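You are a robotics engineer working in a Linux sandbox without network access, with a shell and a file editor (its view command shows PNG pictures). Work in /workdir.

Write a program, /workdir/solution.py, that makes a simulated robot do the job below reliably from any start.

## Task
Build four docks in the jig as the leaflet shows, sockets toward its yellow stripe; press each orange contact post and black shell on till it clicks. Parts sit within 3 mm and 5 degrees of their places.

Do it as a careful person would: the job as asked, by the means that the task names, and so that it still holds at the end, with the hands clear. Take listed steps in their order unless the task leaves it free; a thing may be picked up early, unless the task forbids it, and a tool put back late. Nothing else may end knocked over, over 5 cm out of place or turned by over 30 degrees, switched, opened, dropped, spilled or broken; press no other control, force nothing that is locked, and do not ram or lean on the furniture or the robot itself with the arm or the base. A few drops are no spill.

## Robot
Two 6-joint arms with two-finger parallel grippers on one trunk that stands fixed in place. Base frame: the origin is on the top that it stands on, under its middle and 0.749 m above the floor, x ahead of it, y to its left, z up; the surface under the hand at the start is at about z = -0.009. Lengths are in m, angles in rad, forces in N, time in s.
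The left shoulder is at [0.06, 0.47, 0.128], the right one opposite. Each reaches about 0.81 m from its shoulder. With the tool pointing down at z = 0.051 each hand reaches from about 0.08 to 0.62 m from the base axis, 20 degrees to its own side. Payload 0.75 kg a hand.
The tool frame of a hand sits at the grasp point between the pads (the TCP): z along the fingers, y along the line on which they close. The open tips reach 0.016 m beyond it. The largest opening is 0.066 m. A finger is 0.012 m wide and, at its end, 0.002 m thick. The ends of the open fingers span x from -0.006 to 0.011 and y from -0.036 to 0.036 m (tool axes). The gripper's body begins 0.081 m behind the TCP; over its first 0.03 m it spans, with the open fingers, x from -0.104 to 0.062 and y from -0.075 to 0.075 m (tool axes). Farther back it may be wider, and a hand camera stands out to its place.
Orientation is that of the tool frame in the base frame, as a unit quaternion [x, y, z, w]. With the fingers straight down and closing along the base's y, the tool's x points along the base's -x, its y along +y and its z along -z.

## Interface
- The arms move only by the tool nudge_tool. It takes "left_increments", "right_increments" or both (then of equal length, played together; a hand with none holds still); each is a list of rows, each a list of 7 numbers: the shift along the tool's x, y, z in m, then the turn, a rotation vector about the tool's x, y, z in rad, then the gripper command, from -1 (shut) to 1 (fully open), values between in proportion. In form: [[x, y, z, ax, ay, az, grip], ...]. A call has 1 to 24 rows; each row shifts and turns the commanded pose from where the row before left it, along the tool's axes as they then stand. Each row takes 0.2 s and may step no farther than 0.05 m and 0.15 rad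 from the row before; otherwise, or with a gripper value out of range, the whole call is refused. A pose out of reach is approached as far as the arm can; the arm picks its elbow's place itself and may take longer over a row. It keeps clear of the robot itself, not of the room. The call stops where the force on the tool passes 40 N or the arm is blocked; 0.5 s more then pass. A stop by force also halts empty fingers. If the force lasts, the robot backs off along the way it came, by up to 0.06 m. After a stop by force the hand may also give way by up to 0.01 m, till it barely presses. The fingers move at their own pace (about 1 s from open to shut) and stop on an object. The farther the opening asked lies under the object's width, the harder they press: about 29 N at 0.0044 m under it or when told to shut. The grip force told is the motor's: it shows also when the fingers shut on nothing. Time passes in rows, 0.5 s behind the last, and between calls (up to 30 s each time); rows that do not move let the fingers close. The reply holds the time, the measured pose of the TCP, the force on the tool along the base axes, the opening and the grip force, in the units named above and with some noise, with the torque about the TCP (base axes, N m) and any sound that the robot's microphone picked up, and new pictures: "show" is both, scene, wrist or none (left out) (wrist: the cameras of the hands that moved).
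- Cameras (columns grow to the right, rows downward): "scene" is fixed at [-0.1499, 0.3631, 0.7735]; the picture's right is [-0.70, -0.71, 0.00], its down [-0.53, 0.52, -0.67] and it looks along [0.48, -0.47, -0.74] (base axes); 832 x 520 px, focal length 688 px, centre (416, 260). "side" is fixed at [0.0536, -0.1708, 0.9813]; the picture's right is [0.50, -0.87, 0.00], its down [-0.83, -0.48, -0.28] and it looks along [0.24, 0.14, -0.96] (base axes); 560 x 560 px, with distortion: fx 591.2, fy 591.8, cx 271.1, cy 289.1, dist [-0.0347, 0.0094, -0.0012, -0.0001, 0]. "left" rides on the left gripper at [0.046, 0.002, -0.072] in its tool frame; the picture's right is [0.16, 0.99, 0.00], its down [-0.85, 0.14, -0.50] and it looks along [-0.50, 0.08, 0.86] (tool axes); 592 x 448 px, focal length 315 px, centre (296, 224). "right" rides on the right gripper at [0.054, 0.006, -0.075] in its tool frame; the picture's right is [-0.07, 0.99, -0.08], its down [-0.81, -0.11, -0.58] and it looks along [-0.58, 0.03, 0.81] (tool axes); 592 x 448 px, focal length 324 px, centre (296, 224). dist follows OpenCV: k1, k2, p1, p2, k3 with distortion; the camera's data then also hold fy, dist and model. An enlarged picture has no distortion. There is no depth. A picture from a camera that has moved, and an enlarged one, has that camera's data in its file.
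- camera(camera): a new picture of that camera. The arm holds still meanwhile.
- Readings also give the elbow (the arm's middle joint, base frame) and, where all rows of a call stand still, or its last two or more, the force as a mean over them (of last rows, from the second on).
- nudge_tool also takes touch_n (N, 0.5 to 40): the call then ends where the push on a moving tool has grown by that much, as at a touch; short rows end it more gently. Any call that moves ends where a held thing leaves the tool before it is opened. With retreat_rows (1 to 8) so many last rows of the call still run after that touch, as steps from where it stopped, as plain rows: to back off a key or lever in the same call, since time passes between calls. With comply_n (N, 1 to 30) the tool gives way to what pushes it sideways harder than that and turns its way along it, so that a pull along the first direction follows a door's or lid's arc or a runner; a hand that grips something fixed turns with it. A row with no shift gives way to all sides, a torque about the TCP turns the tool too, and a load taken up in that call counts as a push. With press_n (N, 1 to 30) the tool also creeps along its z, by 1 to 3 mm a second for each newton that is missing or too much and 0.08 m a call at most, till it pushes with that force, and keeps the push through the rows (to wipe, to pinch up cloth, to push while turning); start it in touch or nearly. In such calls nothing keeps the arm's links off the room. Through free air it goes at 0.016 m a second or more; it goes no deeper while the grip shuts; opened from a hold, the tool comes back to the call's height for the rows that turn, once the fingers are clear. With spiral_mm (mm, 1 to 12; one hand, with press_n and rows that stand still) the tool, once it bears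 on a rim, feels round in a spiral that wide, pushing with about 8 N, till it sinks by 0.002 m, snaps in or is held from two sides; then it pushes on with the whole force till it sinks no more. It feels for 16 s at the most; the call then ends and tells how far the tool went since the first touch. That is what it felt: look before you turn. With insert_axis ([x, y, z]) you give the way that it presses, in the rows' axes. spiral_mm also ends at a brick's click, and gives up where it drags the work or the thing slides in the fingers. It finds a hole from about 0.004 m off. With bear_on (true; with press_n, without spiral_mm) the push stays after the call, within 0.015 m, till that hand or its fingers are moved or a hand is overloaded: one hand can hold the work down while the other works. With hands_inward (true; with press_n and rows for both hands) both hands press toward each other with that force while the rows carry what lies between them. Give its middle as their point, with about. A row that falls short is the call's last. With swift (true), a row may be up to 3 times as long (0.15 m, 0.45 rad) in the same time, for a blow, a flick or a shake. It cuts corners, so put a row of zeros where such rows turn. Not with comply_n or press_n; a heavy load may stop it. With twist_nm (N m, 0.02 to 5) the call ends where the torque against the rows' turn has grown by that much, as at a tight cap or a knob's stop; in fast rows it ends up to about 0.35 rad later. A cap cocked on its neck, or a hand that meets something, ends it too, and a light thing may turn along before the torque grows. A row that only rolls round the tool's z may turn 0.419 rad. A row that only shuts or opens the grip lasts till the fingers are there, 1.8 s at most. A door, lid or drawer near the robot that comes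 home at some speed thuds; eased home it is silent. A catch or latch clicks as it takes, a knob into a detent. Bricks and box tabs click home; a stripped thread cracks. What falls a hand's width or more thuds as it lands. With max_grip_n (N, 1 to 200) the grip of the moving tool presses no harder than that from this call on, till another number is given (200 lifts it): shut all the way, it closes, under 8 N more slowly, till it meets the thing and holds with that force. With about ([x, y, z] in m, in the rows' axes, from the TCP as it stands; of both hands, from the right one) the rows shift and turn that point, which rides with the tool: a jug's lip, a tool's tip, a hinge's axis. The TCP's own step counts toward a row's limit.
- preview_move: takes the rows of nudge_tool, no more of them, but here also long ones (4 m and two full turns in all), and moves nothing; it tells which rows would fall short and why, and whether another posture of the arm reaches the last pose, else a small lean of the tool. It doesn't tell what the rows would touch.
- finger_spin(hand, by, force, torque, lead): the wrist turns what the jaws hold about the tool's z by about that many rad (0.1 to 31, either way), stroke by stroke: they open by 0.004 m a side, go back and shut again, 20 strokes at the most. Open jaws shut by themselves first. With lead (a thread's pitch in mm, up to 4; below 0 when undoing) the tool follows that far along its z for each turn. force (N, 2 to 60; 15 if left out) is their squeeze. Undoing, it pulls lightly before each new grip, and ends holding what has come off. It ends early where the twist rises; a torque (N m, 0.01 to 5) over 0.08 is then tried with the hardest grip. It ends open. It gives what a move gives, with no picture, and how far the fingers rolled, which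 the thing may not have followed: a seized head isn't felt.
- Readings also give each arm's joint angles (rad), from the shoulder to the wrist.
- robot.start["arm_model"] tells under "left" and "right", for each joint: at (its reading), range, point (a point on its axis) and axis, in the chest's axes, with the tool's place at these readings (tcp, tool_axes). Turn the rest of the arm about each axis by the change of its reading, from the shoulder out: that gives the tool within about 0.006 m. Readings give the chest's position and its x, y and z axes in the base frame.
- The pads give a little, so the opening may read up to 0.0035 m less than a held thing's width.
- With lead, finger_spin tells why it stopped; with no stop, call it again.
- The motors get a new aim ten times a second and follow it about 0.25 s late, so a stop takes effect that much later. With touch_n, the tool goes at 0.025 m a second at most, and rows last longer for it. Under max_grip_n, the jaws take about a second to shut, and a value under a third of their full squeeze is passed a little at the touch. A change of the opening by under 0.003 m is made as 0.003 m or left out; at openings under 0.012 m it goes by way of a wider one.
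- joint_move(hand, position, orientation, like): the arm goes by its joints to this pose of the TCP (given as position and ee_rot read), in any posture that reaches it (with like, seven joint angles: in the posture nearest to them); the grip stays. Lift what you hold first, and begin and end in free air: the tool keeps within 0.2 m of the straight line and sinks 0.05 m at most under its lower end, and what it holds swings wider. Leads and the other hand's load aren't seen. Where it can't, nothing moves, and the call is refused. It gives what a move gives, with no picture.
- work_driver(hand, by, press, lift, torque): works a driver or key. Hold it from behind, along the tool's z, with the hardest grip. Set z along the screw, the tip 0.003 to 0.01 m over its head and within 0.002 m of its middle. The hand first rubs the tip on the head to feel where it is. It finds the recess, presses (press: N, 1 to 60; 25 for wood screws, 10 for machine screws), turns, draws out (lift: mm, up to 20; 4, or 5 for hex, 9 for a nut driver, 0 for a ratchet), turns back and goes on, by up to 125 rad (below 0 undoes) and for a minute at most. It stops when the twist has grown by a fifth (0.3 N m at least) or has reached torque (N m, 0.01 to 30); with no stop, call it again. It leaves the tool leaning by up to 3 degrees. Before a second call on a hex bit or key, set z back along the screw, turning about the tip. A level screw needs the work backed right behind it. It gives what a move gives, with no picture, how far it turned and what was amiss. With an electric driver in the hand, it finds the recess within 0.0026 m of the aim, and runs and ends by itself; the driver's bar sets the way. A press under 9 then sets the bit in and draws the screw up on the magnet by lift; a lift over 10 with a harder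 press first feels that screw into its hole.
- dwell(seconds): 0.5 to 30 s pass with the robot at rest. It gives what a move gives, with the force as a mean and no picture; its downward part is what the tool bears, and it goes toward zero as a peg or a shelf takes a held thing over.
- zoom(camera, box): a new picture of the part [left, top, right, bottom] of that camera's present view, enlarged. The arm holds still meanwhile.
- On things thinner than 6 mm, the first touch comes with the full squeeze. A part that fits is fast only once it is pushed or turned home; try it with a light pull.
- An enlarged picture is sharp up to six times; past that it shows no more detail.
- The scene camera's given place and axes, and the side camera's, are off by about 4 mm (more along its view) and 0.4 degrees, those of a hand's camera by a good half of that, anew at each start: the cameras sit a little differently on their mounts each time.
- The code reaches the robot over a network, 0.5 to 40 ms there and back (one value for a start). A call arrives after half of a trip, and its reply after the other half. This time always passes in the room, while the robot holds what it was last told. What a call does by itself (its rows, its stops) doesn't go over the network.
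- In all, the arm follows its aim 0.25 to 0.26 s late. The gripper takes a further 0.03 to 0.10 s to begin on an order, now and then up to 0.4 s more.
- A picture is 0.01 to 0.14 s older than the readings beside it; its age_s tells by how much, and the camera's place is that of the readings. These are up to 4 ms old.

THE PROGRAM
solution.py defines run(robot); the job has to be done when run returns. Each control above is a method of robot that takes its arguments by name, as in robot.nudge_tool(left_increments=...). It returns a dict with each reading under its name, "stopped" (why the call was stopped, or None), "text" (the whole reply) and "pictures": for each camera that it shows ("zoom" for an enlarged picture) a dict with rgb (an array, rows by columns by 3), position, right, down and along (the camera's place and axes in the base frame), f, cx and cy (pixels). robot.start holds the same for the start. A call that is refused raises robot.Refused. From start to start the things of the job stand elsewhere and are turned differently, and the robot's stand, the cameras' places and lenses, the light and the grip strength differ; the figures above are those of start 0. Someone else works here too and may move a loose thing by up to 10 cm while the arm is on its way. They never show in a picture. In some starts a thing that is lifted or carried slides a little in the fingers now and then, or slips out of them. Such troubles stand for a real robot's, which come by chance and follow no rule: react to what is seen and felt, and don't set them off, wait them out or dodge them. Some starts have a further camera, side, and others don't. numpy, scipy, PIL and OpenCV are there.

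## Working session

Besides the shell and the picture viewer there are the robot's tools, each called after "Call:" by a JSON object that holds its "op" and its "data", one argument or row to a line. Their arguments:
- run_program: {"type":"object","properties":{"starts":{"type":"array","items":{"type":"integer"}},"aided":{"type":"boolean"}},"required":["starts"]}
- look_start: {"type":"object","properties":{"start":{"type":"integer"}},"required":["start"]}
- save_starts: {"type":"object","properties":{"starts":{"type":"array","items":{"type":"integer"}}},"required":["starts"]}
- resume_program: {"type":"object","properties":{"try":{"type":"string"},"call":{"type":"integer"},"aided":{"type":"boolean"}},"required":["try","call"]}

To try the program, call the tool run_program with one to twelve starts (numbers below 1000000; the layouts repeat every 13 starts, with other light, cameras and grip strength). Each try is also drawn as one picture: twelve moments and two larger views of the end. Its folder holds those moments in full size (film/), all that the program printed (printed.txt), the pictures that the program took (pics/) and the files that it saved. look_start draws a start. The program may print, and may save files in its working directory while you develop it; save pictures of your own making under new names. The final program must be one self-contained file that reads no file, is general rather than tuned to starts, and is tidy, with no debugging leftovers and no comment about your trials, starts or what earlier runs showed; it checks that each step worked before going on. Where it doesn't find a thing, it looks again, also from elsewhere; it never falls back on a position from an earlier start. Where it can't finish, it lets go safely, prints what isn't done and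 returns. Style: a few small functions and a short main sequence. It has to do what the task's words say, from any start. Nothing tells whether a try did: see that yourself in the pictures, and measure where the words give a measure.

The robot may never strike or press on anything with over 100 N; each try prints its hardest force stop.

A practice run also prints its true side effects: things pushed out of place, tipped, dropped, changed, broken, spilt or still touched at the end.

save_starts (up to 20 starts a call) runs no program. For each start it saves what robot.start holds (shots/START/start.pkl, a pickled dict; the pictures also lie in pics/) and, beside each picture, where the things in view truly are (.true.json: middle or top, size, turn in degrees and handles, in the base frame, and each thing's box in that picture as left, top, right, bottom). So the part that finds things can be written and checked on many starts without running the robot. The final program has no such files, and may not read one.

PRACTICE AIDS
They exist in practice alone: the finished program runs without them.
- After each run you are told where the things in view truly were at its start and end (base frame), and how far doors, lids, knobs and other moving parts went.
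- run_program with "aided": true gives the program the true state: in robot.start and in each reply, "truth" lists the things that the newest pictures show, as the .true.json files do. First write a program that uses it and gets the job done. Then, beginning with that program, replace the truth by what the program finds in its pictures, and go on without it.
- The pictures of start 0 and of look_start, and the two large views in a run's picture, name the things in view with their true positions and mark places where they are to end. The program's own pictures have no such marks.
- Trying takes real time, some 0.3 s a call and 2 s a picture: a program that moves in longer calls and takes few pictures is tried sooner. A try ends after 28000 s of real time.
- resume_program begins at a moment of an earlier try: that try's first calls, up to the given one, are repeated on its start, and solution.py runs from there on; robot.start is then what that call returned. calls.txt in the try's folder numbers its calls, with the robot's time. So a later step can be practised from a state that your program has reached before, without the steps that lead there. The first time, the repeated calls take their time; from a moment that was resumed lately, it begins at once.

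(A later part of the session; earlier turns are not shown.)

Call:
{"op": "run_program", "data": {
  "starts": [4,6,7,8,9,10,11,12]
}}

```text
start 4: the program ran to its end; ended at 2485 s after 1176 calls; force stops 1, the hardest at 50 N; side effects: none; picture: runs/022_start4/film.png
truly, at the start (base frame, m): base plate middle [0.266, 0.182, 0.009], turned 6.0 degrees; circuit board middle [0.376, 0.04, 0.012], turned -105.0 degrees; ring weight middle [0.323, 0.104, 0.007], turned -105.0 degrees; base plate middle [0.285, 0.253, 0.009], turned -117.0 degrees; circuit board middle [0.359, -0.026, 0.012], turned -105.0 degrees; ring weight middle [0.328, 0.07, 0.004], turned -77.0 degrees; base plate middle [0.364, 0.136, 0.009], turned -107.0 degrees; circuit board middle [0.342, -0.092, 0.012], turned -105.0 degrees; ring weight middle [0.301, 0.02, 0.007], turned -105.0 degrees; base plate middle [0.374, 0.226, 0.009], turned -130.0 degrees; circuit board middle [0.325, -0.159, 0.012], turned -105.0 degrees; ring weight middle [0.291, -0.022, 0.007], turned -105.0 degrees; contact post middle [0.284, -0.054, 0.016], turned -88.0 degrees; dock shell middle [0.153, -0.242, 0.02], turned 58.0 degrees; contact post middle [0.272, -0.095, 0.016], turned 67.0 degrees; dock shell middle [0.113, -0.31, 0.02], turned 158.0 degrees
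truly, at the end (base frame, m): base plate middle [0.21, 0.013, 0.023], turned -105.0 degrees; circuit board middle [0.211, 0.013, 0.023], turned -103.0 degrees; ring weight middle [0.202, -0.057, 0.024], turned -103.0 degrees; base plate middle [0.228, 0.081, 0.023], turned -105.0 degrees; circuit board middle [0.228, 0.081, 0.023], turned -104.0 degrees; ring weight middle [0.238, 0.079, 0.024], turned -125.0 degrees; base plate middle [0.174, -0.122, 0.023], turned -105.0 degrees; circuit board middle [0.192, -0.055, 0.023], turned -106.0 degrees; ring weight middle [0.221, 0.011, 0.024], turned -102.0 degrees; base plate middle [0.192, -0.055, 0.023], turned -105.0 degrees; circuit board middle [0.175, -0.122, 0.023], turned -104.0 degrees; ring weight middle [0.185, -0.125, 0.024], turned -17.0 degrees; contact post middle [0.219, 0.084, 0.038], turned -103.0 degrees; dock shell middle [0.228, 0.081, 0.037], turned -105.0 degrees; contact post middle [0.183, -0.053, 0.038], turned 75.0 degrees; dock shell middle [0.192, -0.055, 0.037], turned -105.0 degrees
Nest 1: a ring is not in its seat; trying again.
Nest 3: a ring is not where it was; trying again.
Nest 2: the right arm stopped: stopped in row 7 (right hand): the force on the tool passed its limit at 50 N (the readings are from after the stop); the commanded pose is now the measured one; trying again.
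solution.py:1293: UserWarning: Gimbal lock detected. Setting third angle to zero since it is not possible to uniquely determine all angles.
  move = plan(bench, [part for part in parts if bench.floor(part.middle) == 0] or parts, nest)
[5, 5, 5, 5]
calls 1176 real 2633 in robot 2407 cpu 215 MB [259, 259]

start 6: the program ran to its end; ended at 1110 s after 473 calls; force stops 0; side effects: none; picture: runs/022_start6/film.png
truly, at the start (base frame, m): base plate middle [0.188, 0.191, 0.013], turned -148.0 degrees; circuit board middle [0.316, 0.045, 0.015], turned -97.0 degrees; ring weight middle [0.268, 0.092, 0.007], turned -16.0 degrees; base plate middle [0.209, 0.252, 0.013], turned -109.0 degrees; circuit board middle [0.308, -0.021, 0.015], turned -97.0 degrees; ring weight middle [0.239, 0.039, 0.007], turned -140.0 degrees; base plate middle [0.268, 0.154, 0.013], turned -6.0 degrees; circuit board middle [0.301, -0.087, 0.015], turned -97.0 degrees; ring weight middle [0.246, -0.19, 0.007], turned -175.0 degrees; base plate middle [0.335, 0.225, 0.013], turned 40.0 degrees; circuit board middle [0.293, -0.153, 0.015], turned -97.0 degrees; ring weight middle [0.231, -0.014, 0.007], turned 176.0 degrees; contact post middle [0.258, -0.067, 0.008], turned 141.0 degrees; dock shell middle [0.133, -0.259, 0.023], turned -93.0 degrees; contact post middle [0.197, -0.204, 0.008], turned 132.0 degrees; dock shell middle [0.178, -0.336, 0.023], turned -15.0 degrees
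truly, at the end (base frame, m): base plate middle [0.168, 0.065, 0.026], turned -97.0 degrees; circuit board middle [0.169, 0.064, 0.026], turned -97.0 degrees; ring weight middle [0.179, 0.064, 0.027], turned 18.0 degrees; base plate middle [0.21, 0.251, 0.013], turned -109.0 degrees; circuit board middle [0.308, -0.021, 0.015], turned -97.0 degrees; ring weight middle [0.239, 0.039, 0.007], turned -140.0 degrees; base plate middle [0.268, 0.154, 0.013], turned -6.0 degrees; circuit board middle [0.301, -0.087, 0.015], turned -97.0 degrees; ring weight middle [0.246, -0.19, 0.007], turned -175.0 degrees; base plate middle [0.336, 0.225, 0.013], turned 40.0 degrees; circuit board middle [0.293, -0.153, 0.015], turned -97.0 degrees; ring weight middle [0.231, -0.014, 0.007], turned 176.0 degrees; contact post middle [0.174, 0.146, 0.019], turned 83.0 degrees; dock shell middle [0.133, -0.259, 0.023], turned -93.0 degrees; contact post middle [0.197, -0.204, 0.008], turned 132.0 degrees; dock shell middle [0.178, -0.336, 0.023], turned -15.0 degrees
Nest 1: a ring is not in its seat; trying again.
Traceback (most recent call last):
  File "solution.py", line 1396, in run
    try: (globals().get('main') or _main)(REC)
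         ~~~~~~~~~~~~~~~~~~~~~~~~~~~~~~~~^^^^^
  File "solution.py", line 1353, in run
    work(bench)
    ~~~~^^^^^^^
  File "solution.py", line 1359, in work
    build_dock(bench, nest)
    ~~~~~~~~~~^^^^^^^^^^^^^
  File "solution.py", line 1347, in build_dock
    add_part(bench, bench.kinds[len(dock)], nest)
    ~~~~~~~~^^^^^^^^^^^^^^^^^^^^^^^^^^^^^^^^^^^^^
  File "solution.py", line 1486, in add_part
    if TRIES.count(TRIES[-1]) > 5: raise RuntimeError('too many tries')
                                   ^^^^^^^^^^^^^^^^^^^^^^^^^^^^^^^^^^^^
RuntimeError: too many tries

calls 473 real 1026 in robot 888 cpu 120 MB [233, 233]

start 7: the program ran to its end; ended at 2760 s after 1243 calls; force stops 1, the hardest at 40 N; side effects: none; picture: runs/022_start7/film.png
truly, at the start (base frame, m): base plate middle [0.263, 0.23, 0.007], turned 118.0 degrees; circuit board middle [0.393, 0.143, 0.009], turned -86.0 degrees; ring weight middle [0.344, 0.19, 0.001], turned 167.0 degrees; base plate middle [0.239, 0.457, 0.001], turned -144.0 degrees; circuit board middle [0.399, 0.073, 0.009], turned -86.0 degrees; ring weight middle [0.324, 0.143, 0.005], turned -86.0 degrees; base plate middle [0.341, 0.252, 0.007], turned 180.0 degrees; circuit board middle [0.404, 0.003, 0.009], turned -86.0 degrees; ring weight middle [0.327, 0.099, 0.005], turned -86.0 degrees; base plate middle [0.389, 0.323, 0.007], turned -84.0 degrees; circuit board middle [0.409, -0.067, 0.009], turned -86.0 degrees; ring weight middle [0.343, -0.024, 0.005], turned 111.0 degrees; contact post middle [0.307, 0.177, 0.002], turned 62.0 degrees; dock shell middle [0.284, -0.181, 0.018], turned -53.0 degrees; contact post middle [0.354, -0.065, 0.002], turned -150.0 degrees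; dock shell middle [0.288, -0.265, 0.018], turned 178.0 degrees
truly, at the end (base frame, m): base plate middle [0.242, 0.061, 0.021], turned -86.0 degrees; circuit board middle [0.236, 0.134, 0.021], turned -86.0 degrees; ring weight middle [0.247, 0.135, 0.022], turned 161.0 degrees; base plate middle [0.253, -0.082, 0.021], turned -85.0 degrees; circuit board middle [0.243, 0.061, 0.021], turned -85.0 degrees; ring weight middle [0.253, 0.062, 0.022], turned -60.0 degrees; base plate middle [0.236, 0.134, 0.021], turned -86.0 degrees; circuit board middle [0.248, -0.011, 0.021], turned -86.0 degrees; base plate middle [0.247, -0.011, 0.021], turned -86.0 degrees; circuit board middle [0.254, -0.081, 0.021], turned -85.0 degrees; ring weight middle [0.258, -0.009, 0.022], turned -152.0 degrees; contact post middle [0.238, -0.011, 0.036], turned 93.0 degrees; dock shell middle [0.242, 0.061, 0.035], turned -86.0 degrees; contact post middle [0.244, -0.082, 0.036], turned 95.0 degrees; dock shell middle [0.236, 0.134, 0.035], turned -86.0 degrees; contact post middle [0.233, 0.06, 0.036], turned -84.0 degrees
Nest 2: the left arm stopped: stopped in row 2 (left hand): the force on the tool passed its limit at 40 N (the readings are from after the stop); the commanded pose is now the measured one; trying again.
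Nest 3: the fingers did not get round a post; trying again.
[5, 5, 5, 5]
calls 1243 real 2811 in robot 2498 cpu 290 MB [253, 253]

start 8: the program ran to its end; ended at 1517 s after 703 calls; force stops 0; side effects: none; picture: runs/022_start8/film.png
truly, at the start (base frame, m): base plate middle [0.295, 0.168, 0.015], turned 142.0 degrees; circuit board middle [0.426, 0.04, 0.017], turned -97.0 degrees; ring weight middle [0.364, 0.098, 0.013], turned -97.0 degrees; base plate middle [0.333, 0.24, 0.015], turned 175.0 degrees; circuit board middle [0.418, -0.03, 0.017], turned -97.0 degrees; ring weight middle [0.369, 0.04, 0.009], turned 151.0 degrees; base plate middle [0.383, 0.15, 0.015], turned -70.0 degrees; circuit board middle [0.41, -0.099, 0.017], turned -97.0 degrees; ring weight middle [0.344, 0.024, 0.009], turned -62.0 degrees; base plate middle [0.432, 0.23, 0.015], turned -48.0 degrees; circuit board middle [0.402, -0.168, 0.017], turned -97.0 degrees; ring weight middle [0.349, -0.035, 0.013], turned -97.0 degrees; contact post middle [0.359, -0.074, 0.01], turned -141.0 degrees; dock shell middle [0.245, -0.263, 0.026], turned 151.0 degrees; contact post middle [0.327, -0.132, 0.021], turned 71.0 degrees; dock shell middle [0.223, -0.354, 0.026], turned 78.0 degrees
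truly, at the end (base frame, m): base plate middle [0.246, -0.153, 0.028], turned -97.0 degrees; circuit board middle [0.272, 0.061, 0.029], turned -96.0 degrees; ring weight middle [0.282, 0.059, 0.029], turned -77.0 degrees; base plate middle [0.254, -0.081, 0.028], turned -97.0 degrees; circuit board middle [0.418, -0.03, 0.017], turned -97.0 degrees; ring weight middle [0.369, 0.04, 0.009], turned 151.0 degrees; base plate middle [0.271, 0.06, 0.028], turned -96.0 degrees; circuit board middle [0.255, -0.082, 0.029], turned -97.0 degrees; ring weight middle [0.265, -0.082, 0.029], turned 26.0 degrees; base plate middle [0.432, 0.23, 0.015], turned -48.0 degrees; circuit board middle [0.246, -0.154, 0.029], turned -96.0 degrees; ring weight middle [0.256, -0.155, 0.029], turned -96.0 degrees; contact post middle [0.359, -0.074, 0.01], turned -141.0 degrees; dock shell middle [0.271, 0.06, 0.043], turned -96.0 degrees; contact post middle [0.263, 0.062, 0.044], turned 84.0 degrees; dock shell middle [0.246, -0.153, 0.043], turned -96.0 degrees
solution.py:1293: UserWarning: Gimbal lock detected. Setting third angle to zero since it is not possible to uniquely determine all angles.
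  move = plan(bench, [part for part in parts if bench.floor(part.middle) == 0] or parts, nest)
Nest 3: the right arm stopped: out of reach; trying again.
Nest 3: the right arm stopped: out of reach; trying again.
Nest 3: the right arm stopped: out of reach; trying again.
Nest 3: the right arm stopped: out of reach; trying again.
Traceback (most recent call last):
  File "solution.py", line 1396, in run
    try: (globals().get('main') or _main)(REC)
         ~~~~~~~~~~~~~~~~~~~~~~~~~~~~~~~~^^^^^
  File "solution.py", line 1353, in run
    work(bench)
    ~~~~^^^^^^^
  File "solution.py", line 1359, in work
    build_dock(bench, nest)
    ~~~~~~~~~~^^^^^^^^^^^^^
  File "solution.py", line 1347, in build_dock
    add_part(bench, bench.kinds[len(dock)], nest)
    ~~~~~~~~^^^^^^^^^^^^^^^^^^^^^^^^^^^^^^^^^^^^^
  File "solution.py", line 1486, in add_part
    if TRIES.count(TRIES[-1]) > 5: raise RuntimeError('too many tries')
                                   ^^^^^^^^^^^^^^^^^^^^^^^^^^^^^^^^^^^^
RuntimeError: too many tries

calls 703 real 1560 in robot 1362 cpu 181 MB [228, 228]

start 9: the program ran to its end; ended at 2516 s after 1121 calls; force stops 0; side effects: none; picture: runs/022_start9/film.png
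truly, at the start (base frame, m): base plate middle [0.219, 0.169, 0.007], turned 31.0 degrees; circuit board middle [0.351, 0.068, 0.009], turned -90.0 degrees; ring weight middle [0.294, 0.103, 0.001], turned 60.0 degrees; base plate middle [0.22, 0.258, 0.007], turned -97.0 degrees; circuit board middle [0.344, 0.004, 0.009], turned -56.0 degrees; ring weight middle [0.283, 0.074, 0.005], turned -90.0 degrees; base plate middle [0.311, 0.161, 0.007], turned 119.0 degrees; circuit board middle [0.35, -0.069, 0.009], turned -90.0 degrees; ring weight middle [0.283, 0.031, 0.005], turned -90.0 degrees; base plate middle [0.319, 0.265, 0.007], turned -83.0 degrees; circuit board middle [0.362, -0.142, 0.009], turned 59.0 degrees; ring weight middle [0.286, -0.028, 0.001], turned 46.0 degrees; contact post middle [0.295, -0.117, 0.002], turned -82.0 degrees; dock shell middle [0.214, -0.247, 0.018], turned 86.0 degrees; contact post middle [0.298, -0.091, 0.002], turned 158.0 degrees; dock shell middle [0.212, -0.324, 0.018], turned -8.0 degrees
truly, at the end (base frame, m): base plate middle [0.194, -0.14, 0.02], turned -90.0 degrees; circuit board middle [0.2, -0.004, 0.023], turned -105.0 degrees; ring weight middle [0.206, -0.07, 0.021], turned 112.0 degrees; base plate middle [0.196, 0.072, 0.02], turned -90.0 degrees; circuit board middle [0.197, 0.072, 0.021], turned -89.0 degrees; ring weight middle [0.206, 0.072, 0.021], turned -110.0 degrees; base plate middle [0.199, -0.004, 0.022], turned -106.0 degrees; circuit board middle [0.197, -0.07, 0.021], turned -91.0 degrees; ring weight middle [0.205, -0.139, 0.021], turned -24.0 degrees; base plate middle [0.196, -0.069, 0.02], turned -90.0 degrees; circuit board middle [0.195, -0.14, 0.021], turned -90.0 degrees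; ring weight middle [0.207, -0.016, 0.029], turned -107.0 degrees; contact post middle [0.196, -0.224, 0.013], turned -90.0 degrees; dock shell middle [0.196, 0.072, 0.034], turned -90.0 degrees; contact post middle [0.187, -0.07, 0.036], turned 90.0 degrees; dock shell middle [0.196, -0.069, 0.034], turned -90.0 degrees
Nest 1: a ring is not in its seat; trying again.
Nest 4: a ring is not in its seat; trying again.
solution.py:1293: UserWarning: Gimbal lock detected. Setting third angle to zero since it is not possible to uniquely determine all angles.
  move = plan(bench, [part for part in parts if bench.floor(part.middle) == 0] or parts, nest)
Nest 2: a ring is not where it was; trying again.
Traceback (most recent call last):
  File "solution.py", line 1396, in run
    try: (globals().get('main') or _main)(REC)
         ~~~~~~~~~~~~~~~~~~~~~~~~~~~~~~~~^^^^^
  File "solution.py", line 1353, in run
    work(bench)
    ~~~~^^^^^^^
  File "solution.py", line 1359, in work
    build_dock(bench, nest)
    ~~~~~~~~~~^^^^^^^^^^^^^
  File "solution.py", line 1347, in build_dock
    add_part(bench, bench.kinds[len(dock)], nest)
    ~~~~~~~~^^^^^^^^^^^^^^^^^^^^^^^^^^^^^^^^^^^^^
  File "solution.py", line 1486, in add_part
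    if TRIES.count(TRIES[-1]) > 5: raise RuntimeError('too many tries')
                                   ^^^^^^^^^^^^^^^^^^^^^^^^^^^^^^^^^^^^
RuntimeError: too many tries

calls 1121 real 2582 in robot 2320 cpu 236 MB [233, 233]

start 10: the program ran to its end; ended at 3078 s after 1440 calls; force stops 1, the hardest at 40 N; side effects: none; picture: runs/022_start10/film.png
truly, at the start (base frame, m): base plate middle [0.226, 0.179, 0.01], turned -29.0 degrees; circuit board middle [0.374, 0.11, 0.012], turned 119.0 degrees; ring weight middle [0.335, 0.148, 0.005], turned 173.0 degrees; base plate middle [0.253, 0.27, 0.01], turned -72.0 degrees; circuit board middle [0.393, 0.042, 0.012], turned -72.0 degrees; ring weight middle [0.305, 0.116, 0.005], turned -95.0 degrees; base plate middle [0.306, 0.207, 0.01], turned 127.0 degrees; circuit board middle [0.403, -0.025, 0.012], turned -81.0 degrees; ring weight middle [0.323, 0.061, 0.008], turned -81.0 degrees; base plate middle [0.36, 0.313, 0.012], turned 120.0 degrees; circuit board middle [0.413, -0.091, 0.012], turned -81.0 degrees; ring weight middle [0.34, 0.034, 0.005], turned 109.0 degrees; contact post middle [0.342, -0.207, 0.005], turned -128.0 degrees; dock shell middle [0.275, -0.209, 0.021], turned -31.0 degrees; contact post middle [0.327, -0.002, 0.005], turned -137.0 degrees; dock shell middle [0.29, -0.299, 0.021], turned 103.0 degrees
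truly, at the end (base frame, m): base plate middle [0.232, 0.088, 0.023], turned -81.0 degrees; circuit board middle [0.234, 0.087, 0.024], turned -81.0 degrees; ring weight middle [0.243, 0.089, 0.024], turned 168.0 degrees; base plate middle [0.263, -0.118, 0.023], turned -81.0 degrees; circuit board middle [0.254, -0.049, 0.024], turned -82.0 degrees; ring weight middle [0.252, 0.02, 0.024], turned -136.0 degrees; base plate middle [0.253, -0.05, 0.023], turned -81.0 degrees; circuit board middle [0.243, 0.019, 0.024], turned -81.0 degrees; ring weight middle [0.263, -0.048, 0.024], turned -15.0 degrees; base plate middle [0.242, 0.019, 0.023], turned -81.0 degrees; circuit board middle [0.264, -0.117, 0.024], turned -81.0 degrees; ring weight middle [0.273, -0.116, 0.024], turned 78.0 degrees; contact post middle [0.255, -0.118, 0.038], turned 99.0 degrees; dock shell middle [0.253, -0.05, 0.037], turned -82.0 degrees; contact post middle [0.233, 0.017, 0.038], turned -82.0 degrees; dock shell middle [0.232, 0.088, 0.037], turned -81.0 degrees
solution.py:1293: UserWarning: Gimbal lock detected. Setting third angle to zero since it is not possible to uniquely determine all angles.
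  move = plan(bench, [part for part in parts if bench.floor(part.middle) == 0] or parts, nest)
Nest 3: a plate does not go into its seat; trying again.
Nest 3: a ring is not where it was; trying again.
Nest 3: a ring is not where it was; trying again.
Nest 3: a ring is not in its seat; trying again.
Nest 3: the right arm stopped: stopped in row 3 (right hand): the force on the tool passed its limit at 40 N (the readings are from after the stop); the commanded pose is now the measured one; trying again.
[5, 5, 5, 5]
calls 1440 real 3218 in robot 2861 cpu 340 MB [295, 295]

start 11: the program ran to its end; ended at 2716 s after 1247 calls; force stops 0; side effects: none; picture: runs/022_start11/film.png
truly, at the start (base frame, m): base plate middle [0.276, 0.203, 0.011], turned -118.0 degrees; circuit board middle [0.405, 0.093, 0.013], turned -93.0 degrees; ring weight middle [0.348, 0.132, 0.005], turned 168.0 degrees; base plate middle [0.272, 0.28, 0.011], turned -96.0 degrees; circuit board middle [0.401, 0.025, 0.013], turned -93.0 degrees; ring weight middle [0.338, 0.103, 0.009], turned -93.0 degrees; base plate middle [0.365, 0.2, 0.011], turned 143.0 degrees; circuit board middle [0.397, -0.053, 0.013], turned 114.0 degrees; ring weight middle [0.335, 0.059, 0.009], turned -93.0 degrees; base plate middle [0.412, 0.274, 0.011], turned 170.0 degrees; circuit board middle [0.393, -0.113, 0.013], turned -93.0 degrees; ring weight middle [0.332, 0.015, 0.009], turned -93.0 degrees; contact post middle [0.161, -0.191, 0.0], turned -20.0 degrees; dock shell middle [0.248, -0.226, 0.022], turned 48.0 degrees; contact post middle [0.309, -0.079, 0.018], turned -100.0 degrees; dock shell middle [0.22, -0.3, 0.022], turned 111.0 degrees
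truly, at the end (base frame, m): base plate middle [0.251, 0.105, 0.025], turned -93.0 degrees; circuit board middle [0.244, -0.036, 0.025], turned -94.0 degrees; ring weight middle [0.262, 0.105, 0.026], turned -137.0 degrees; base plate middle [0.238, -0.107, 0.025], turned -93.0 degrees; circuit board middle [0.253, 0.106, 0.025], turned -93.0 degrees; ring weight middle [0.253, -0.036, 0.026], turned -88.0 degrees; base plate middle [0.246, 0.035, 0.025], turned -93.0 degrees; circuit board middle [0.239, -0.107, 0.025], turned -94.0 degrees; ring weight middle [0.256, 0.034, 0.026], turned -24.0 degrees; base plate middle [0.243, -0.036, 0.025], turned -93.0 degrees; circuit board middle [0.246, 0.035, 0.025], turned -93.0 degrees; ring weight middle [0.249, -0.108, 0.026], turned -69.0 degrees; contact post middle [0.235, -0.035, 0.04], turned -94.0 degrees; dock shell middle [0.251, 0.105, 0.039], turned -94.0 degrees; contact post middle [0.237, 0.035, 0.04], turned -92.0 degrees; dock shell middle [0.238, -0.107, 0.039], turned -94.0 degrees
Nest 1: a post has slipped; trying again.
[5, 5, 5, 5]
calls 1247 real 2703 in robot 2426 cpu 258 MB [248, 248]

start 12: the program ran to its end; ended at 1104 s after 512 calls; force stops 0; side effects: none; picture: runs/022_start12/film.png
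truly, at the start (base frame, m): base plate middle [0.186, 0.202, 0.015], turned 104.0 degrees; circuit board middle [0.366, 0.128, 0.018], turned -77.0 degrees; ring weight middle [0.286, 0.163, 0.013], turned -77.0 degrees; base plate middle [0.185, 0.285, 0.015], turned -119.0 degrees; circuit board middle [0.381, 0.059, 0.018], turned -77.0 degrees; ring weight middle [0.302, 0.134, 0.009], turned 129.0 degrees; base plate middle [0.316, 0.229, 0.015], turned -100.0 degrees; circuit board middle [0.397, -0.011, 0.018], turned -77.0 degrees; ring weight middle [0.315, 0.087, 0.009], turned -109.0 degrees; base plate middle [0.32, 0.332, 0.015], turned 33.0 degrees; circuit board middle [0.412, -0.08, 0.018], turned -77.0 degrees; ring weight middle [0.316, 0.03, 0.013], turned -77.0 degrees; contact post middle [0.312, -0.03, 0.01], turned -165.0 degrees; dock shell middle [0.281, -0.224, 0.027], turned -61.0 degrees; contact post middle [0.389, -0.147, 0.01], turned -29.0 degrees; dock shell middle [0.285, -0.31, 0.027], turned 96.0 degrees
truly, at the end (base frame, m): base plate middle [0.186, 0.201, 0.015], turned 104.0 degrees; circuit board middle [0.208, 0.095, 0.03], turned -77.0 degrees; ring weight middle [0.286, 0.163, 0.013], turned -77.0 degrees; base plate middle [0.256, -0.118, 0.029], turned -77.0 degrees; circuit board middle [0.381, 0.059, 0.018], turned -77.0 degrees; ring weight middle [0.218, 0.098, 0.03], turned 70.0 degrees; base plate middle [0.208, 0.095, 0.029], turned -77.0 degrees; circuit board middle [0.397, -0.011, 0.018], turned -77.0 degrees; ring weight middle [0.315, 0.087, 0.009], turned -109.0 degrees; base plate middle [0.319, 0.332, 0.015], turned 33.0 degrees; circuit board middle [0.257, -0.118, 0.03], turned -77.0 degrees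; ring weight middle [0.316, 0.03, 0.013], turned -77.0 degrees; contact post middle [0.312, -0.03, 0.01], turned -165.0 degrees; dock shell middle [0.281, -0.224, 0.027], turned -61.0 degrees; contact post middle [0.389, -0.148, 0.01], turned -29.0 degrees; dock shell middle [0.208, 0.095, 0.044], turned -78.0 degrees
Nest 4: a ring is not where it was; trying again.
Nest 4: a ring is not where it was; trying again.
Nest 4: a ring is not where it was; trying again.
Nest 4: a ring is not where it was; trying again.
Nest 4: a ring is not where it was; trying again.
Traceback (most recent call last):
  File "solution.py", line 1396, in run
    try: (globals().get('main') or _main)(REC)
         ~~~~~~~~~~~~~~~~~~~~~~~~~~~~~~~~^^^^^
  File "solution.py", line 1353, in run
    work(bench)
    ~~~~^^^^^^^
  File "solution.py", line 1359, in work
    build_dock(bench, nest)
    ~~~~~~~~~~^^^^^^^^^^^^^
  File "solution.py", line 1347, in build_dock
    add_part(bench, bench.kinds[len(dock)], nest)
    ~~~~~~~~^^^^^^^^^^^^^^^^^^^^^^^^^^^^^^^^^^^^^
  File "solution.py", line 1486, in add_part
    if TRIES.count(TRIES[-1]) > 5: raise RuntimeError('too many tries')
                                   ^^^^^^^^^^^^^^^^^^^^^^^^^^^^^^^^^^^^
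RuntimeError: too many tries

calls 512 real 1078 in robot 940 cpu 124 MB [253, 253]
```

```bash
cd /workdir; wc -l src/*.py; cat src/a_geom.py src/b_shapes.py src/c_view.py
```

```text
   85 src/a_geom.py
  152 src/b_shapes.py
  153 src/c_view.py
  247 src/d_arm.py
   89 src/e_calib.py
  213 src/f_bench.py
  142 src/g_plan.py
  280 src/h_hand.py
 1361 total
"""Builds four docks in the jig: plate, board, ring, post and shell, as on the leaflet.

Wire models of the parts are fitted to the edges in the hand cameras' pictures, and the
hands are steered by what they see. Lengths are in mm and angles in rad.
"""
import contextlib
import functools
import itertools
from dataclasses import dataclass

import cv2
import numpy as np
from scipy.optimize import least_squares
from scipy.spatial import ConvexHull
from scipy.spatial.transform import Rotation

DEG = np.pi / 180
inv, norm = np.linalg.inv, np.linalg.norm

NESTS = (-105, -35, 35, 105)   # along the jig, from its middle
TRAY, TABLE = -13.7, -19.7     # heights from the jig's top
WALL = 578                     # how far along the jig an elbow may go, for the wall at the table's end


# ---------------------------------------------------------------- poses

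def pose(rot, place=(0, 0, 0)):
    out = np.eye(4)
    out[:3, :3], out[:3, 3] = rot, place
    return out


def shift(x=0.0, y=0.0, z=0.0):
    return pose(np.eye(3), (x, y, z))


def turn(x=0.0, y=0.0, z=0.0):
    return pose(cv2.Rodrigues(np.array([x, y, z], float))[0])


def moved(frame, step):
    """The frame after a shift and a turn about its own origin, both in the outer axes."""
    return pose(turn(*step[3:])[:3, :3] @ frame[:3, :3], frame[:3, 3] + step[:3])


def between(start, end):
    """The step that moved() needs to get from one frame to another."""
    spin = Rotation.from_matrix(end[:3, :3] @ start[:3, :3].T).as_rotvec()
    return np.r_[end[:3, 3] - start[:3, 3], spin]


def apply(frame, points):
    return np.asarray(points) @ frame[:3, :3].T + frame[:3, 3]


def unit(vectors):
    return vectors / (norm(vectors, axis=-1, keepdims=True) + 1e-12)


def yaw_of(frame):
    return np.arctan2(frame[1, 0], frame[0, 0])


def tilt_of(frame):
    return np.arccos(np.clip(frame[2, 2], -1, 1))


def flattened(frame):
    """The frame tipped onto its nearest face."""
    up = frame[:3, abs(frame[2, :3]).argmax()]
    return moved(frame, np.r_[0, 0, 0, unit(np.cross(up * up[2], (0, 0, 1))) * np.arccos(min(1, abs(up[2])))])


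def lengths(way):
    """How far along a way each of its points lies."""
    return np.r_[0, norm(np.diff(way, axis=0), axis=1).cumsum()]


def along(rows, known, wanted):
    return np.transpose([np.interp(wanted, known, column) for column in np.transpose(rows)])


def frame_from(axes, place):
    """A pose from the robot's figures: three axes, and a place in m."""
    return pose(Rotation.from_matrix(np.transpose(axes)).as_matrix(), np.array(place) * 1e3)


# ---------------------------------------------------------------- wire models

def outline(half_x, half_y, z, radius=0.0, x=0.0, y=0.0, slope=0.0):
    """The corners of a rectangle with rounded corners, anticlockwise."""
    arc = np.linspace(0, np.pi / 2, 4 if radius else 1)
    signs = [(1, 1), (-1, 1), (-1, -1), (1, -1)]
    points = np.concatenate([np.c_[x + sx * (half_x - radius) + radius * np.cos(arc + k * np.pi / 2),
                                   y + sy * (half_y - radius) + radius * np.sin(arc + k * np.pi / 2)]
                             for k, (sx, sy) in enumerate(signs)])
    return np.c_[points, z + slope * points[:, 1]]


def circle(radius, z, x=0.0, y=0.0):
    arc = np.linspace(0, 2 * np.pi, 24 if radius > 5 else 16, endpoint=False)
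    return np.c_[x + radius * np.cos(arc), y + radius * np.sin(arc), np.full_like(arc, z)]


def box(half_x, half_y, low, high, radius=0.0, x=0.0, y=0.0):
    return [outline(half_x, half_y, z, radius, x, y) for z in (low, high)]


def edges_of(loops):
    """Each edge of a stack of loops: its two ends and the normals of the faces beside it."""
    caps = [unit(np.cross(loop, np.roll(loop, -1, 0)).sum(0)) * np.ones_like(loop) for loop in loops[[0, -1]]]
    onward = np.roll(loops, -1, 1)
    if len(loops) == 1:
        return np.stack([loops[0], onward[0], *caps], 1)
    sides = unit(np.cross(onward[1:] - loops[:-1], loops[1:] - onward[:-1]))
    faces = np.concatenate([[-caps[0]], sides, [caps[1]]])
    level = np.stack([loops, onward, faces[:-1], faces[1:]], 2)
    upright = np.stack([loops[:-1], loops[1:], np.roll(sides, 1, 1), sides], 2)
    return np.concatenate([level, upright]).reshape(-1, 4, 3)


class Shape:
    """Convex solids (stacks of loops) and marks (single loops), sampled along their edges."""

    def __init__(self, pieces, scale=1.0, step=1.0, creases=True):
        self.pieces = pieces = [np.array(piece) * scale for piece in pieces]
        self.corners = np.concatenate([piece.reshape(-1, 3) for piece in pieces])
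        self.middle = (self.corners.min(0) + self.corners.max(0)) / 2
        self.radius = norm(self.corners - self.middle, axis=1).max()
        self.solids = [np.unique(ConvexHull(piece.reshape(-1, 3)).equations.round(5), axis=0)
                       for piece in pieces if len(piece) > 1]
        edges = np.concatenate([edges_of(piece) for piece in pieces])
        length = norm(edges[:, 1] - edges[:, 0], axis=1) / step / scale
        counts = np.maximum(1, length.round().astype(int))
        shares = np.concatenate([(np.arange(count) + 0.5) / count for count in counts])[:, None]
        first, second, *self.faces = np.repeat(edges, counts, 0).transpose(1, 0, 2)
        self.points, self.ways = first + shares * (second - first), unit(second - first)
        self.weights = np.repeat(length / counts, counts)
        marked = (self.faces[0] == self.faces[1]).all(1)
        self.sharp = marked | (((self.faces[0] * self.faces[1]).sum(1) < 0.6) & creases)
        self.raised = self.points + 1.6 * marked[:, None] * self.faces[0]   # marks may lie a little under the surface

    def hides(self, eye, points, margin):
        """Which of the points the shape, grown by the margin, hides from the eye."""
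        hidden = np.zeros(len(points), bool)
        for planes in self.solids:
            near, far = (place @ planes[:, :3].T + planes[:, 3] - margin for place in (eye, points))
            share = near / (near - far + 1e-12)
            enters = np.where(near > 0, np.where(far >= 0, 2, share), 0).max(1)
            hidden |= enters < np.where((near <= 0) & (far > 0), share, 1).min(1)
        return hidden

    def showing(self, eye):
        """The samples that show as edges from the eye."""
        one, other = ((unit(eye - self.points) * face).sum(1) for face in self.faces)
        chosen = np.flatnonzero(((one > 0) != (other > 0)) | (self.sharp & (np.minimum(one, other) > 0.15)))
        return chosen[~self.hides(eye, self.raised[chosen], -0.03)]

    def distance(self, points):
        """About how far each of the points lies outside the shape."""
        return np.min([(points @ planes[:, :3].T + planes[:, 3]).max(-1) for planes in self.solids], 0)


def finger_shape(width):
    """The fingers in the hand's frame: origin between their tips, z toward the wrist, y across."""
    return Shape([[outline(4.98, 0.84, 0, 0, 0, side * (width / 2 + 0.77)),
                   outline(15.8, 7.63, 39.24, 0, 3.02, side * (width / 2 + 11.33))] for side in (1, -1)], creases=False)


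def body_shape(width):
    """The rest of the hand, with its camera, in the same frame."""
    roots = [[outline(half, 9, z, 0, 2, side * (width / 2 + out)) for half, z, out in ((16, 39, 11), (29, 65, 15), (24, 95, 13))]
             for side in (1, -1)]
    return Shape([*roots, box(21, 76, 95, 120), box(38, 38, 120, 240), box(12, 14, 86, 130, 0, -49), box(50, 30, 117, 175, 0, 67)], step=5)


def jig_shape(scale):
    lugs = [box(2.59, 5.01, 0, 2.23, 0, nest + x, y) for nest in NESTS for x in (-23.83, 23.83) for y in (-20.38, 20.38)]
    lugs += [box(11.17, 2.61, 0, 2.23, 0, nest, y) for nest in NESTS for y in (-34.33, 34.33)]
    return Shape([box(145.6, 48.37, -11.6, 0, 0, 0, 1.57), [outline(141.6, 5.22, 0.05, 0, 0, 44.68)], *lugs], scale, 2.0)


def tray_shape(scale):
    """What stands out from the tray: its rim and the stands on which the parts come."""
    rim = [piece for side in (1, -1) for piece in (box(341, 1.7, TRAY, TRAY + 3.5, 0, 0, 71.4 + side * 126),
                                                   box(1.7, 126, TRAY, TRAY + 3.5, 0, side * 339, 71.4))]
    stands = [piece for k in range(4) for piece in ([circle(6.55, z, 44.3 * k - 151.2, 87) for z in (TRAY, TRAY + 4)],
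                                                    box(7.5, 5.6, TRAY, TRAY + 4.7, 0, 42.6 * k + 24.2, 87),
                                                    box(13, 20, TRAY, TRAY + 6, 0, 68.4 * k - 101.4, 153))]
    return Shape(rim + stands, scale, 2.0)


def leaflet_shape(scale):
    """The room behind the tray in which the leaflet leans."""
    return Shape([[outline(300, 100, TABLE, 0, 0, 305), outline(300, 25, 310, 0, 0, 380)]], scale, 30)


def robot_shape(arms):
    """The pole and the arms' feet, in the base frame."""
    pole = [[circle(radius, z) for z in (-20, top)] for radius, top in ((58, 45), (38, 110), (22, 600))]
    feet = [piece for x, y, _ in (arm.chain.points[1] for arm in arms)
            for piece in (box(104, 104, -20, 15, 0, x, y), [circle(88, z, x, y) for z in (0, 90)])]
    return Shape(pole + feet, step=10)


def plate_shape(scale):
    pegs = [[circle(2.08, 2.5, 0, 10.55), circle(2.08, 16.5, 0, 10.55), circle(0.94, 18.8, 0, 10.55)],
            [circle(1.73, 2.5, 8.6, -22.38), circle(1.73, 9.15, 8.6, -22.38), circle(0.94, 12.05, 8.6, -22.38)]]
    pairs = [piece for side in (1, -1) for piece in (box(0.95, 18.8, 2.5, 8.2, 0, side * 16.96),
                                                     box(11.27, 1.77, 2.5, 4.63, 0, 0, side * 20.05),
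                                                     box(2.8, 0.37, 2.5, 6.6, 0, -9.5, side * 28.25))]
    return Shape([box(20.5, 31, 0, 2.5, 4.6), [outline(9.47, 2.57, 2.55, 0, 2.86, 25.68)], *pegs, *pairs], scale)


def board_shape(scale):
    marks = [outline(5.0, 3.08, 9.8, 0, 0, -8.41), circle(2.78, 1.45, 0, 10.52), circle(2.47, 1.45, 8.61, -22.32)]
    marks += [circle(0.97, 1.45, x, y) for x, y in ((11.94, 23.26), (-11.94, 23.26), (-11.94, -23.26), (11.94, -16.03))]
    return Shape([box(14.11, 26, 0, 1.4), box(7.53, 5.64, 1.4, 9.77, 0, 0, -8.41), box(3.61, 2.84, 1.4, 4.08, 0, 0, 24.86),
                  box(2.83, 2.38, 1.4, 2.36, 0, -2.88, -20.31), *[[mark] for mark in marks]], scale, 0.8)


def ring_shape(scale):
    return Shape([[circle(9.05, 0), circle(9.05, 7.6)], [circle(2.64, 7.65)], [circle(2.64, -0.05)[::-1]]], scale, 0.6)


def post_shape(scale):
    body = [outline(6.6 - bevel, 4.23 - bevel, z, 0.71 - bevel) for bevel, z in ((0.5, 7.02), (0, 7.52), (0, 25.31), (0.5, 25.81))]
    pins = [[circle(0.71, z, x) for z in (25.81, 31.74)] for x in (-3.02, 3.02)]
    return Shape([body, box(4.6, 2.66, 0, 7.02), *pins], scale, 0.5)


def shell_shape(scale):
    walls = [outline(20.7, 31.1, 0, 4.25), outline(20.71, 31.11, 3.63, 4.25),
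             outline(15.42, 28.35, 34.81, 4.69, slope=0.162), outline(14.59, 27.48, 36.73, 3.78, slope=0.162)]
    marks = [outline(12.97, 25.84, 36.73, 2.15, slope=0.162), outline(5.05, 2.03, 35.35, 0, 0, -8.53, 0.162),
             outline(7.13, 9.64, 35.35, 1.5, 1.9, 12.22, 0.162)]
    return Shape([walls, *[[mark] for mark in marks]], scale)


# ---------------------------------------------------------------- pictures

class View:
    """A picture, the pose of the camera that took it, and the things known to be in its way."""

    def __init__(self, picture, camera, cover):
        self.rgb, self.camera, self.cover = picture["rgb"], camera, cover
        self.focal, self.centre = picture["f"], np.array([picture["cx"], picture["cy"]]) - 0.5
        self.size = np.array(self.rgb.shape[1::-1])
        self.tones = cv2.GaussianBlur(np.float32(255 * (self.rgb / 255) ** 0.7), (0, 0), 0.7)
        self.grain = max(1.0, 2.5 * np.median(norm(np.diff(self.tones[::4], axis=1), axis=2)) / 1.73)

    def pixels(self, points):
        local = apply(inv(self.camera), points)
        return local[..., :2] / np.maximum(local[..., 2:], 1) * self.focal + self.centre

    def on_level(self, pixel, height):
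        ray = self.camera[:3, :3] @ np.r_[pixel - self.centre, self.focal]
        return self.camera[:3, 3] + ray * (height - self.camera[2, 3]) / ray[2]

    def per_mm(self, point):
        return self.focal / max(apply(inv(self.camera), point)[2], 30)

    def edges(self, shape, frame, cover):
        """The shape's edge samples that are in sight: places, pixels, normals and weights."""
        eye = self.camera[:3, 3]
        chosen = shape.showing(apply(inv(frame), eye))
        points = apply(frame, shape.points[chosen])
        pixels = self.pixels(points)
        seen = ((pixels > 3) & (pixels < self.size - 4)).all(1)
        for other, place in [*self.cover, *cover]:
            seen &= ~other.hides(apply(inv(place), eye), apply(inv(place), points), 0.4)
        ways = unit(self.pixels(points + 0.1 * shape.ways[chosen] @ frame[:3, :3].T) - pixels)
        return points[seen], pixels[seen], ways[seen, ::-1] * (1, -1), shape.weights[chosen][seen]

    def steps(self, pixels, normals, reach):
        """The strongest steps in tone along each normal: their offsets and how much each counts."""
        offsets = np.arange(-reach - 1.5, reach + 1.6, 0.5)
        lines = np.float32(pixels[:, None] + offsets[:, None] * normals[:, None])
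        aside = np.float32(normals[:, None, ::-1] * (1, -1))
        tones = sum(cv2.remap(self.tones, lines + by * aside, None, cv2.INTER_CUBIC, borderMode=cv2.BORDER_REPLICATE)
                    for by in (-1.5, 0, 1.5)) / 3
        slope = norm(tones[:, 2:] - tones[:, :-2], axis=2) / 1.73
        before, here, after = slope[:, :-2], slope[:, 1:-1], slope[:, 2:]
        strength = np.where((here > before) & (here >= after), here, 0)
        offsets = offsets[2:-2] + np.clip((before - after) / np.minimum(before - 2 * here + after, -1e-6), -1, 1) / 4
        best = np.argsort(-strength, 1)[:, :4]
        offsets, strength = (np.take_along_axis(values, best, 1) for values in (offsets, strength))
        clear = strength ** 3 / (strength ** 3 + self.grain ** 3)
        return offsets, clear * np.sqrt(strength / (strength[:, :1] + 1e-6))

    def fit(self, shape, guess, reach, doubt, cover=(), pivot=None):
        """The pose near the guess at which the shape's edges lie on the picture's, and the share that do.

        Edges are sought within reach (mm). The doubt says how far the guess may be shifted and turned
        in the pivot's frame; without a pivot, that is a level frame at the shape's middle.
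        """
        frame = pivot = shift(*apply(guess, shape.middle)) if pivot is None else pivot
        own, axes = inv(pivot) @ guess, np.kron(np.eye(2), pivot[:3, :3]) / doubt
        prior = axes @ axes.T
        per_mm = self.per_mm(apply(guess, shape.middle))
        finest = max(3.0, 0.4 * per_mm)
        for radius in np.geomspace(max(reach * per_mm, finest), finest, 4):
            points, pixels, normals, weights = self.edges(shape, frame @ own, cover)
            if len(points) < 15:
                return guess, 0.0
            offsets, counts = self.steps(pixels, normals, radius)
            local = apply(inv(self.camera), points)
            pull = np.c_[normals, -(normals * local[:, :2]).sum(1) / local[:, 2]] * self.focal / local[:, 2:]
            pull = pull @ self.camera[:3, :3].T
            rates, step, back = np.c_[pull, np.cross(points - frame[:3, 3], pull)], np.zeros(6), between(frame, pivot)
            for spread in np.geomspace(radius / 2, radius / 5, 6):
                likely = counts * np.exp(-0.5 * ((offsets - (rates @ step)[:, None]) / spread) ** 2)
                weighted = rates.T * weights / (likely.sum(1) + 0.25) / (2 * spread) ** 2
                step = np.linalg.solve((weighted * likely.sum(1)) @ rates + prior,
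                                       weighted @ (likely * offsets).sum(1) + prior @ back)
            frame = moved(frame, step)
        near = counts * (abs(offsets - (rates @ step)[:, None]) < 0.5 * finest)
        return frame @ own, np.average(np.minimum(1, 1.5 * near.max(1)), weights=weights)

    def search(self, shape, guesses, reach, cover=()):
        """The guesses, each slid level by up to reach (mm) to where it matches best, the best first."""
        per_mm = self.per_mm(apply(guesses[0], shape.middle))
        cell = max(1.0, per_mm * min(0.6, shape.radius / 35))
        small = cv2.resize(self.tones, None, fx=1 / cell, fy=1 / cell, interpolation=cv2.INTER_AREA)
        slope = (cv2.Sobel(small, -1, 1, 0) + 1j * cv2.Sobel(small, -1, 0, 1)) / 8
        field = (slope ** 2).mean(2) / ((abs(slope) ** 2).mean(2) + (1.5 * self.grain) ** 2)
        span = int(reach * per_mm / cell) + 1
        field = np.pad(cv2.GaussianBlur(np.dstack([field.real, field.imag]), (0, 0), 0.8), ((span,) * 2, (span,) * 2, (0, 0)))
        windows = np.lib.stride_tricks.sliding_window_view(field, (2 * span + 1,) * 2, (0, 1))
        found = []
        for guess in guesses:
            _, pixels, normals, weights = (values[::2] for values in self.edges(shape, guess, cover))
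            columns, rows = np.minimum((pixels + 0.5) / cell, np.array(small.shape[1::-1]) - 1).astype(int).T
            wanted = np.c_[normals[:, 0] ** 2 - normals[:, 1] ** 2, 2 * normals.prod(1)] * weights[:, None]
            match = np.tensordot(np.float32(wanted), windows[rows, columns], 2) / (weights.sum() + 10)
            best = np.array(np.unravel_index(match.argmax(), match.shape))[::-1]
            middle = apply(guess, shape.middle)
            slide = self.on_level(self.pixels(middle) + (best - span) * cell, middle[2]) - middle
            found.append((-match.max(), len(found), shift(*slide) @ guess))
        return [frame for _, _, frame in sorted(found)]

    def find(self, shape, guesses, reach, doubt, cover=(), tries=3):
        """The best fit that starts from any of the guesses, or beside the best; the first one wins a tie."""
        def best_from(starts, reach):
            return best_of(self.fit(shape, start, reach, doubt, cover) for start in starts)
        found, score = best_from(self.search(shape, guesses, reach, cover)[:tries], 1.5)
        if score < 0.45:
            return found, score
        farther, down = 0.035 * (apply(found, shape.middle) - self.camera[:3, 3]), self.camera[:3, 1]
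        hops = [shift(*farther * far + down * low) @ found for far in (0, -1, 1) for low in (0, -1, 1)]
        kept, hopped = best_from(guesses[:1], 0.7), best_from(hops[:1 if shape.radius > 100 else 9], 0.7)
        return hopped if hopped[1] > kept[1] + 0.02 else kept

    def shows(self, places):
        """Whether each of the places is in the picture's upper part and clear of the fingers."""
        clear = np.zeros(self.size[::-1], np.uint8)
        clear[1:self.size[1] * 5 // 9, 1:-1] = 1
        fingers, hand = self.cover[0]
        for finger in fingers.pieces:
            blot(clear, self.pixels(apply(hand, finger.reshape(-1, 3))), 10)
        columns, rows = np.moveaxis(np.clip(self.pixels(places), 0, self.size - 1).astype(int), -1, 0)
        return clear[rows, columns] > 0

    def colours(self, places):
        return np.float32(cv2.remap(self.rgb, np.float32(self.pixels(places)), None, cv2.INTER_LINEAR))


def best_of(fits):
    return max(fits, key=lambda fitted: fitted[1])


def blot(mask, corners, margin):
    """Clears a mask within these corners and a margin around them."""
    hull = cv2.convexHull(np.int32(corners + 0.5))
    cv2.polylines(cv2.fillConvexPoly(mask, hull, 0), [hull], True, 0, 2 * margin)


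def coloured(rgb, colour):
    """Where a picture has this colour; its values are shares of the tray's grey."""
    red, green, blue = np.moveaxis(rgb, -1, 0)
    return {"yellow": (np.minimum(red, green) > 1.35 * blue) & (green > 0.68 * red) & (red > 0.85 * green) & (red > 0.7),
            "green": (green > 1.3 * red) & (green > 1.2 * blue) & (green > 0.4),
            "orange": (red > 1.55 * green) & (red > 1.55 * blue) & (red > 0.6),
            "black": rgb.max(-1) < 0.55}[colour]


def level_grid(low, high, height):
    """Places on a level, a millimetre apart, as rows along x."""
    x, y = np.meshgrid(np.arange(low[0], high[0]), np.arange(low[1], high[1]))
    return np.dstack([x, y, np.full(x.shape, float(height))])
```

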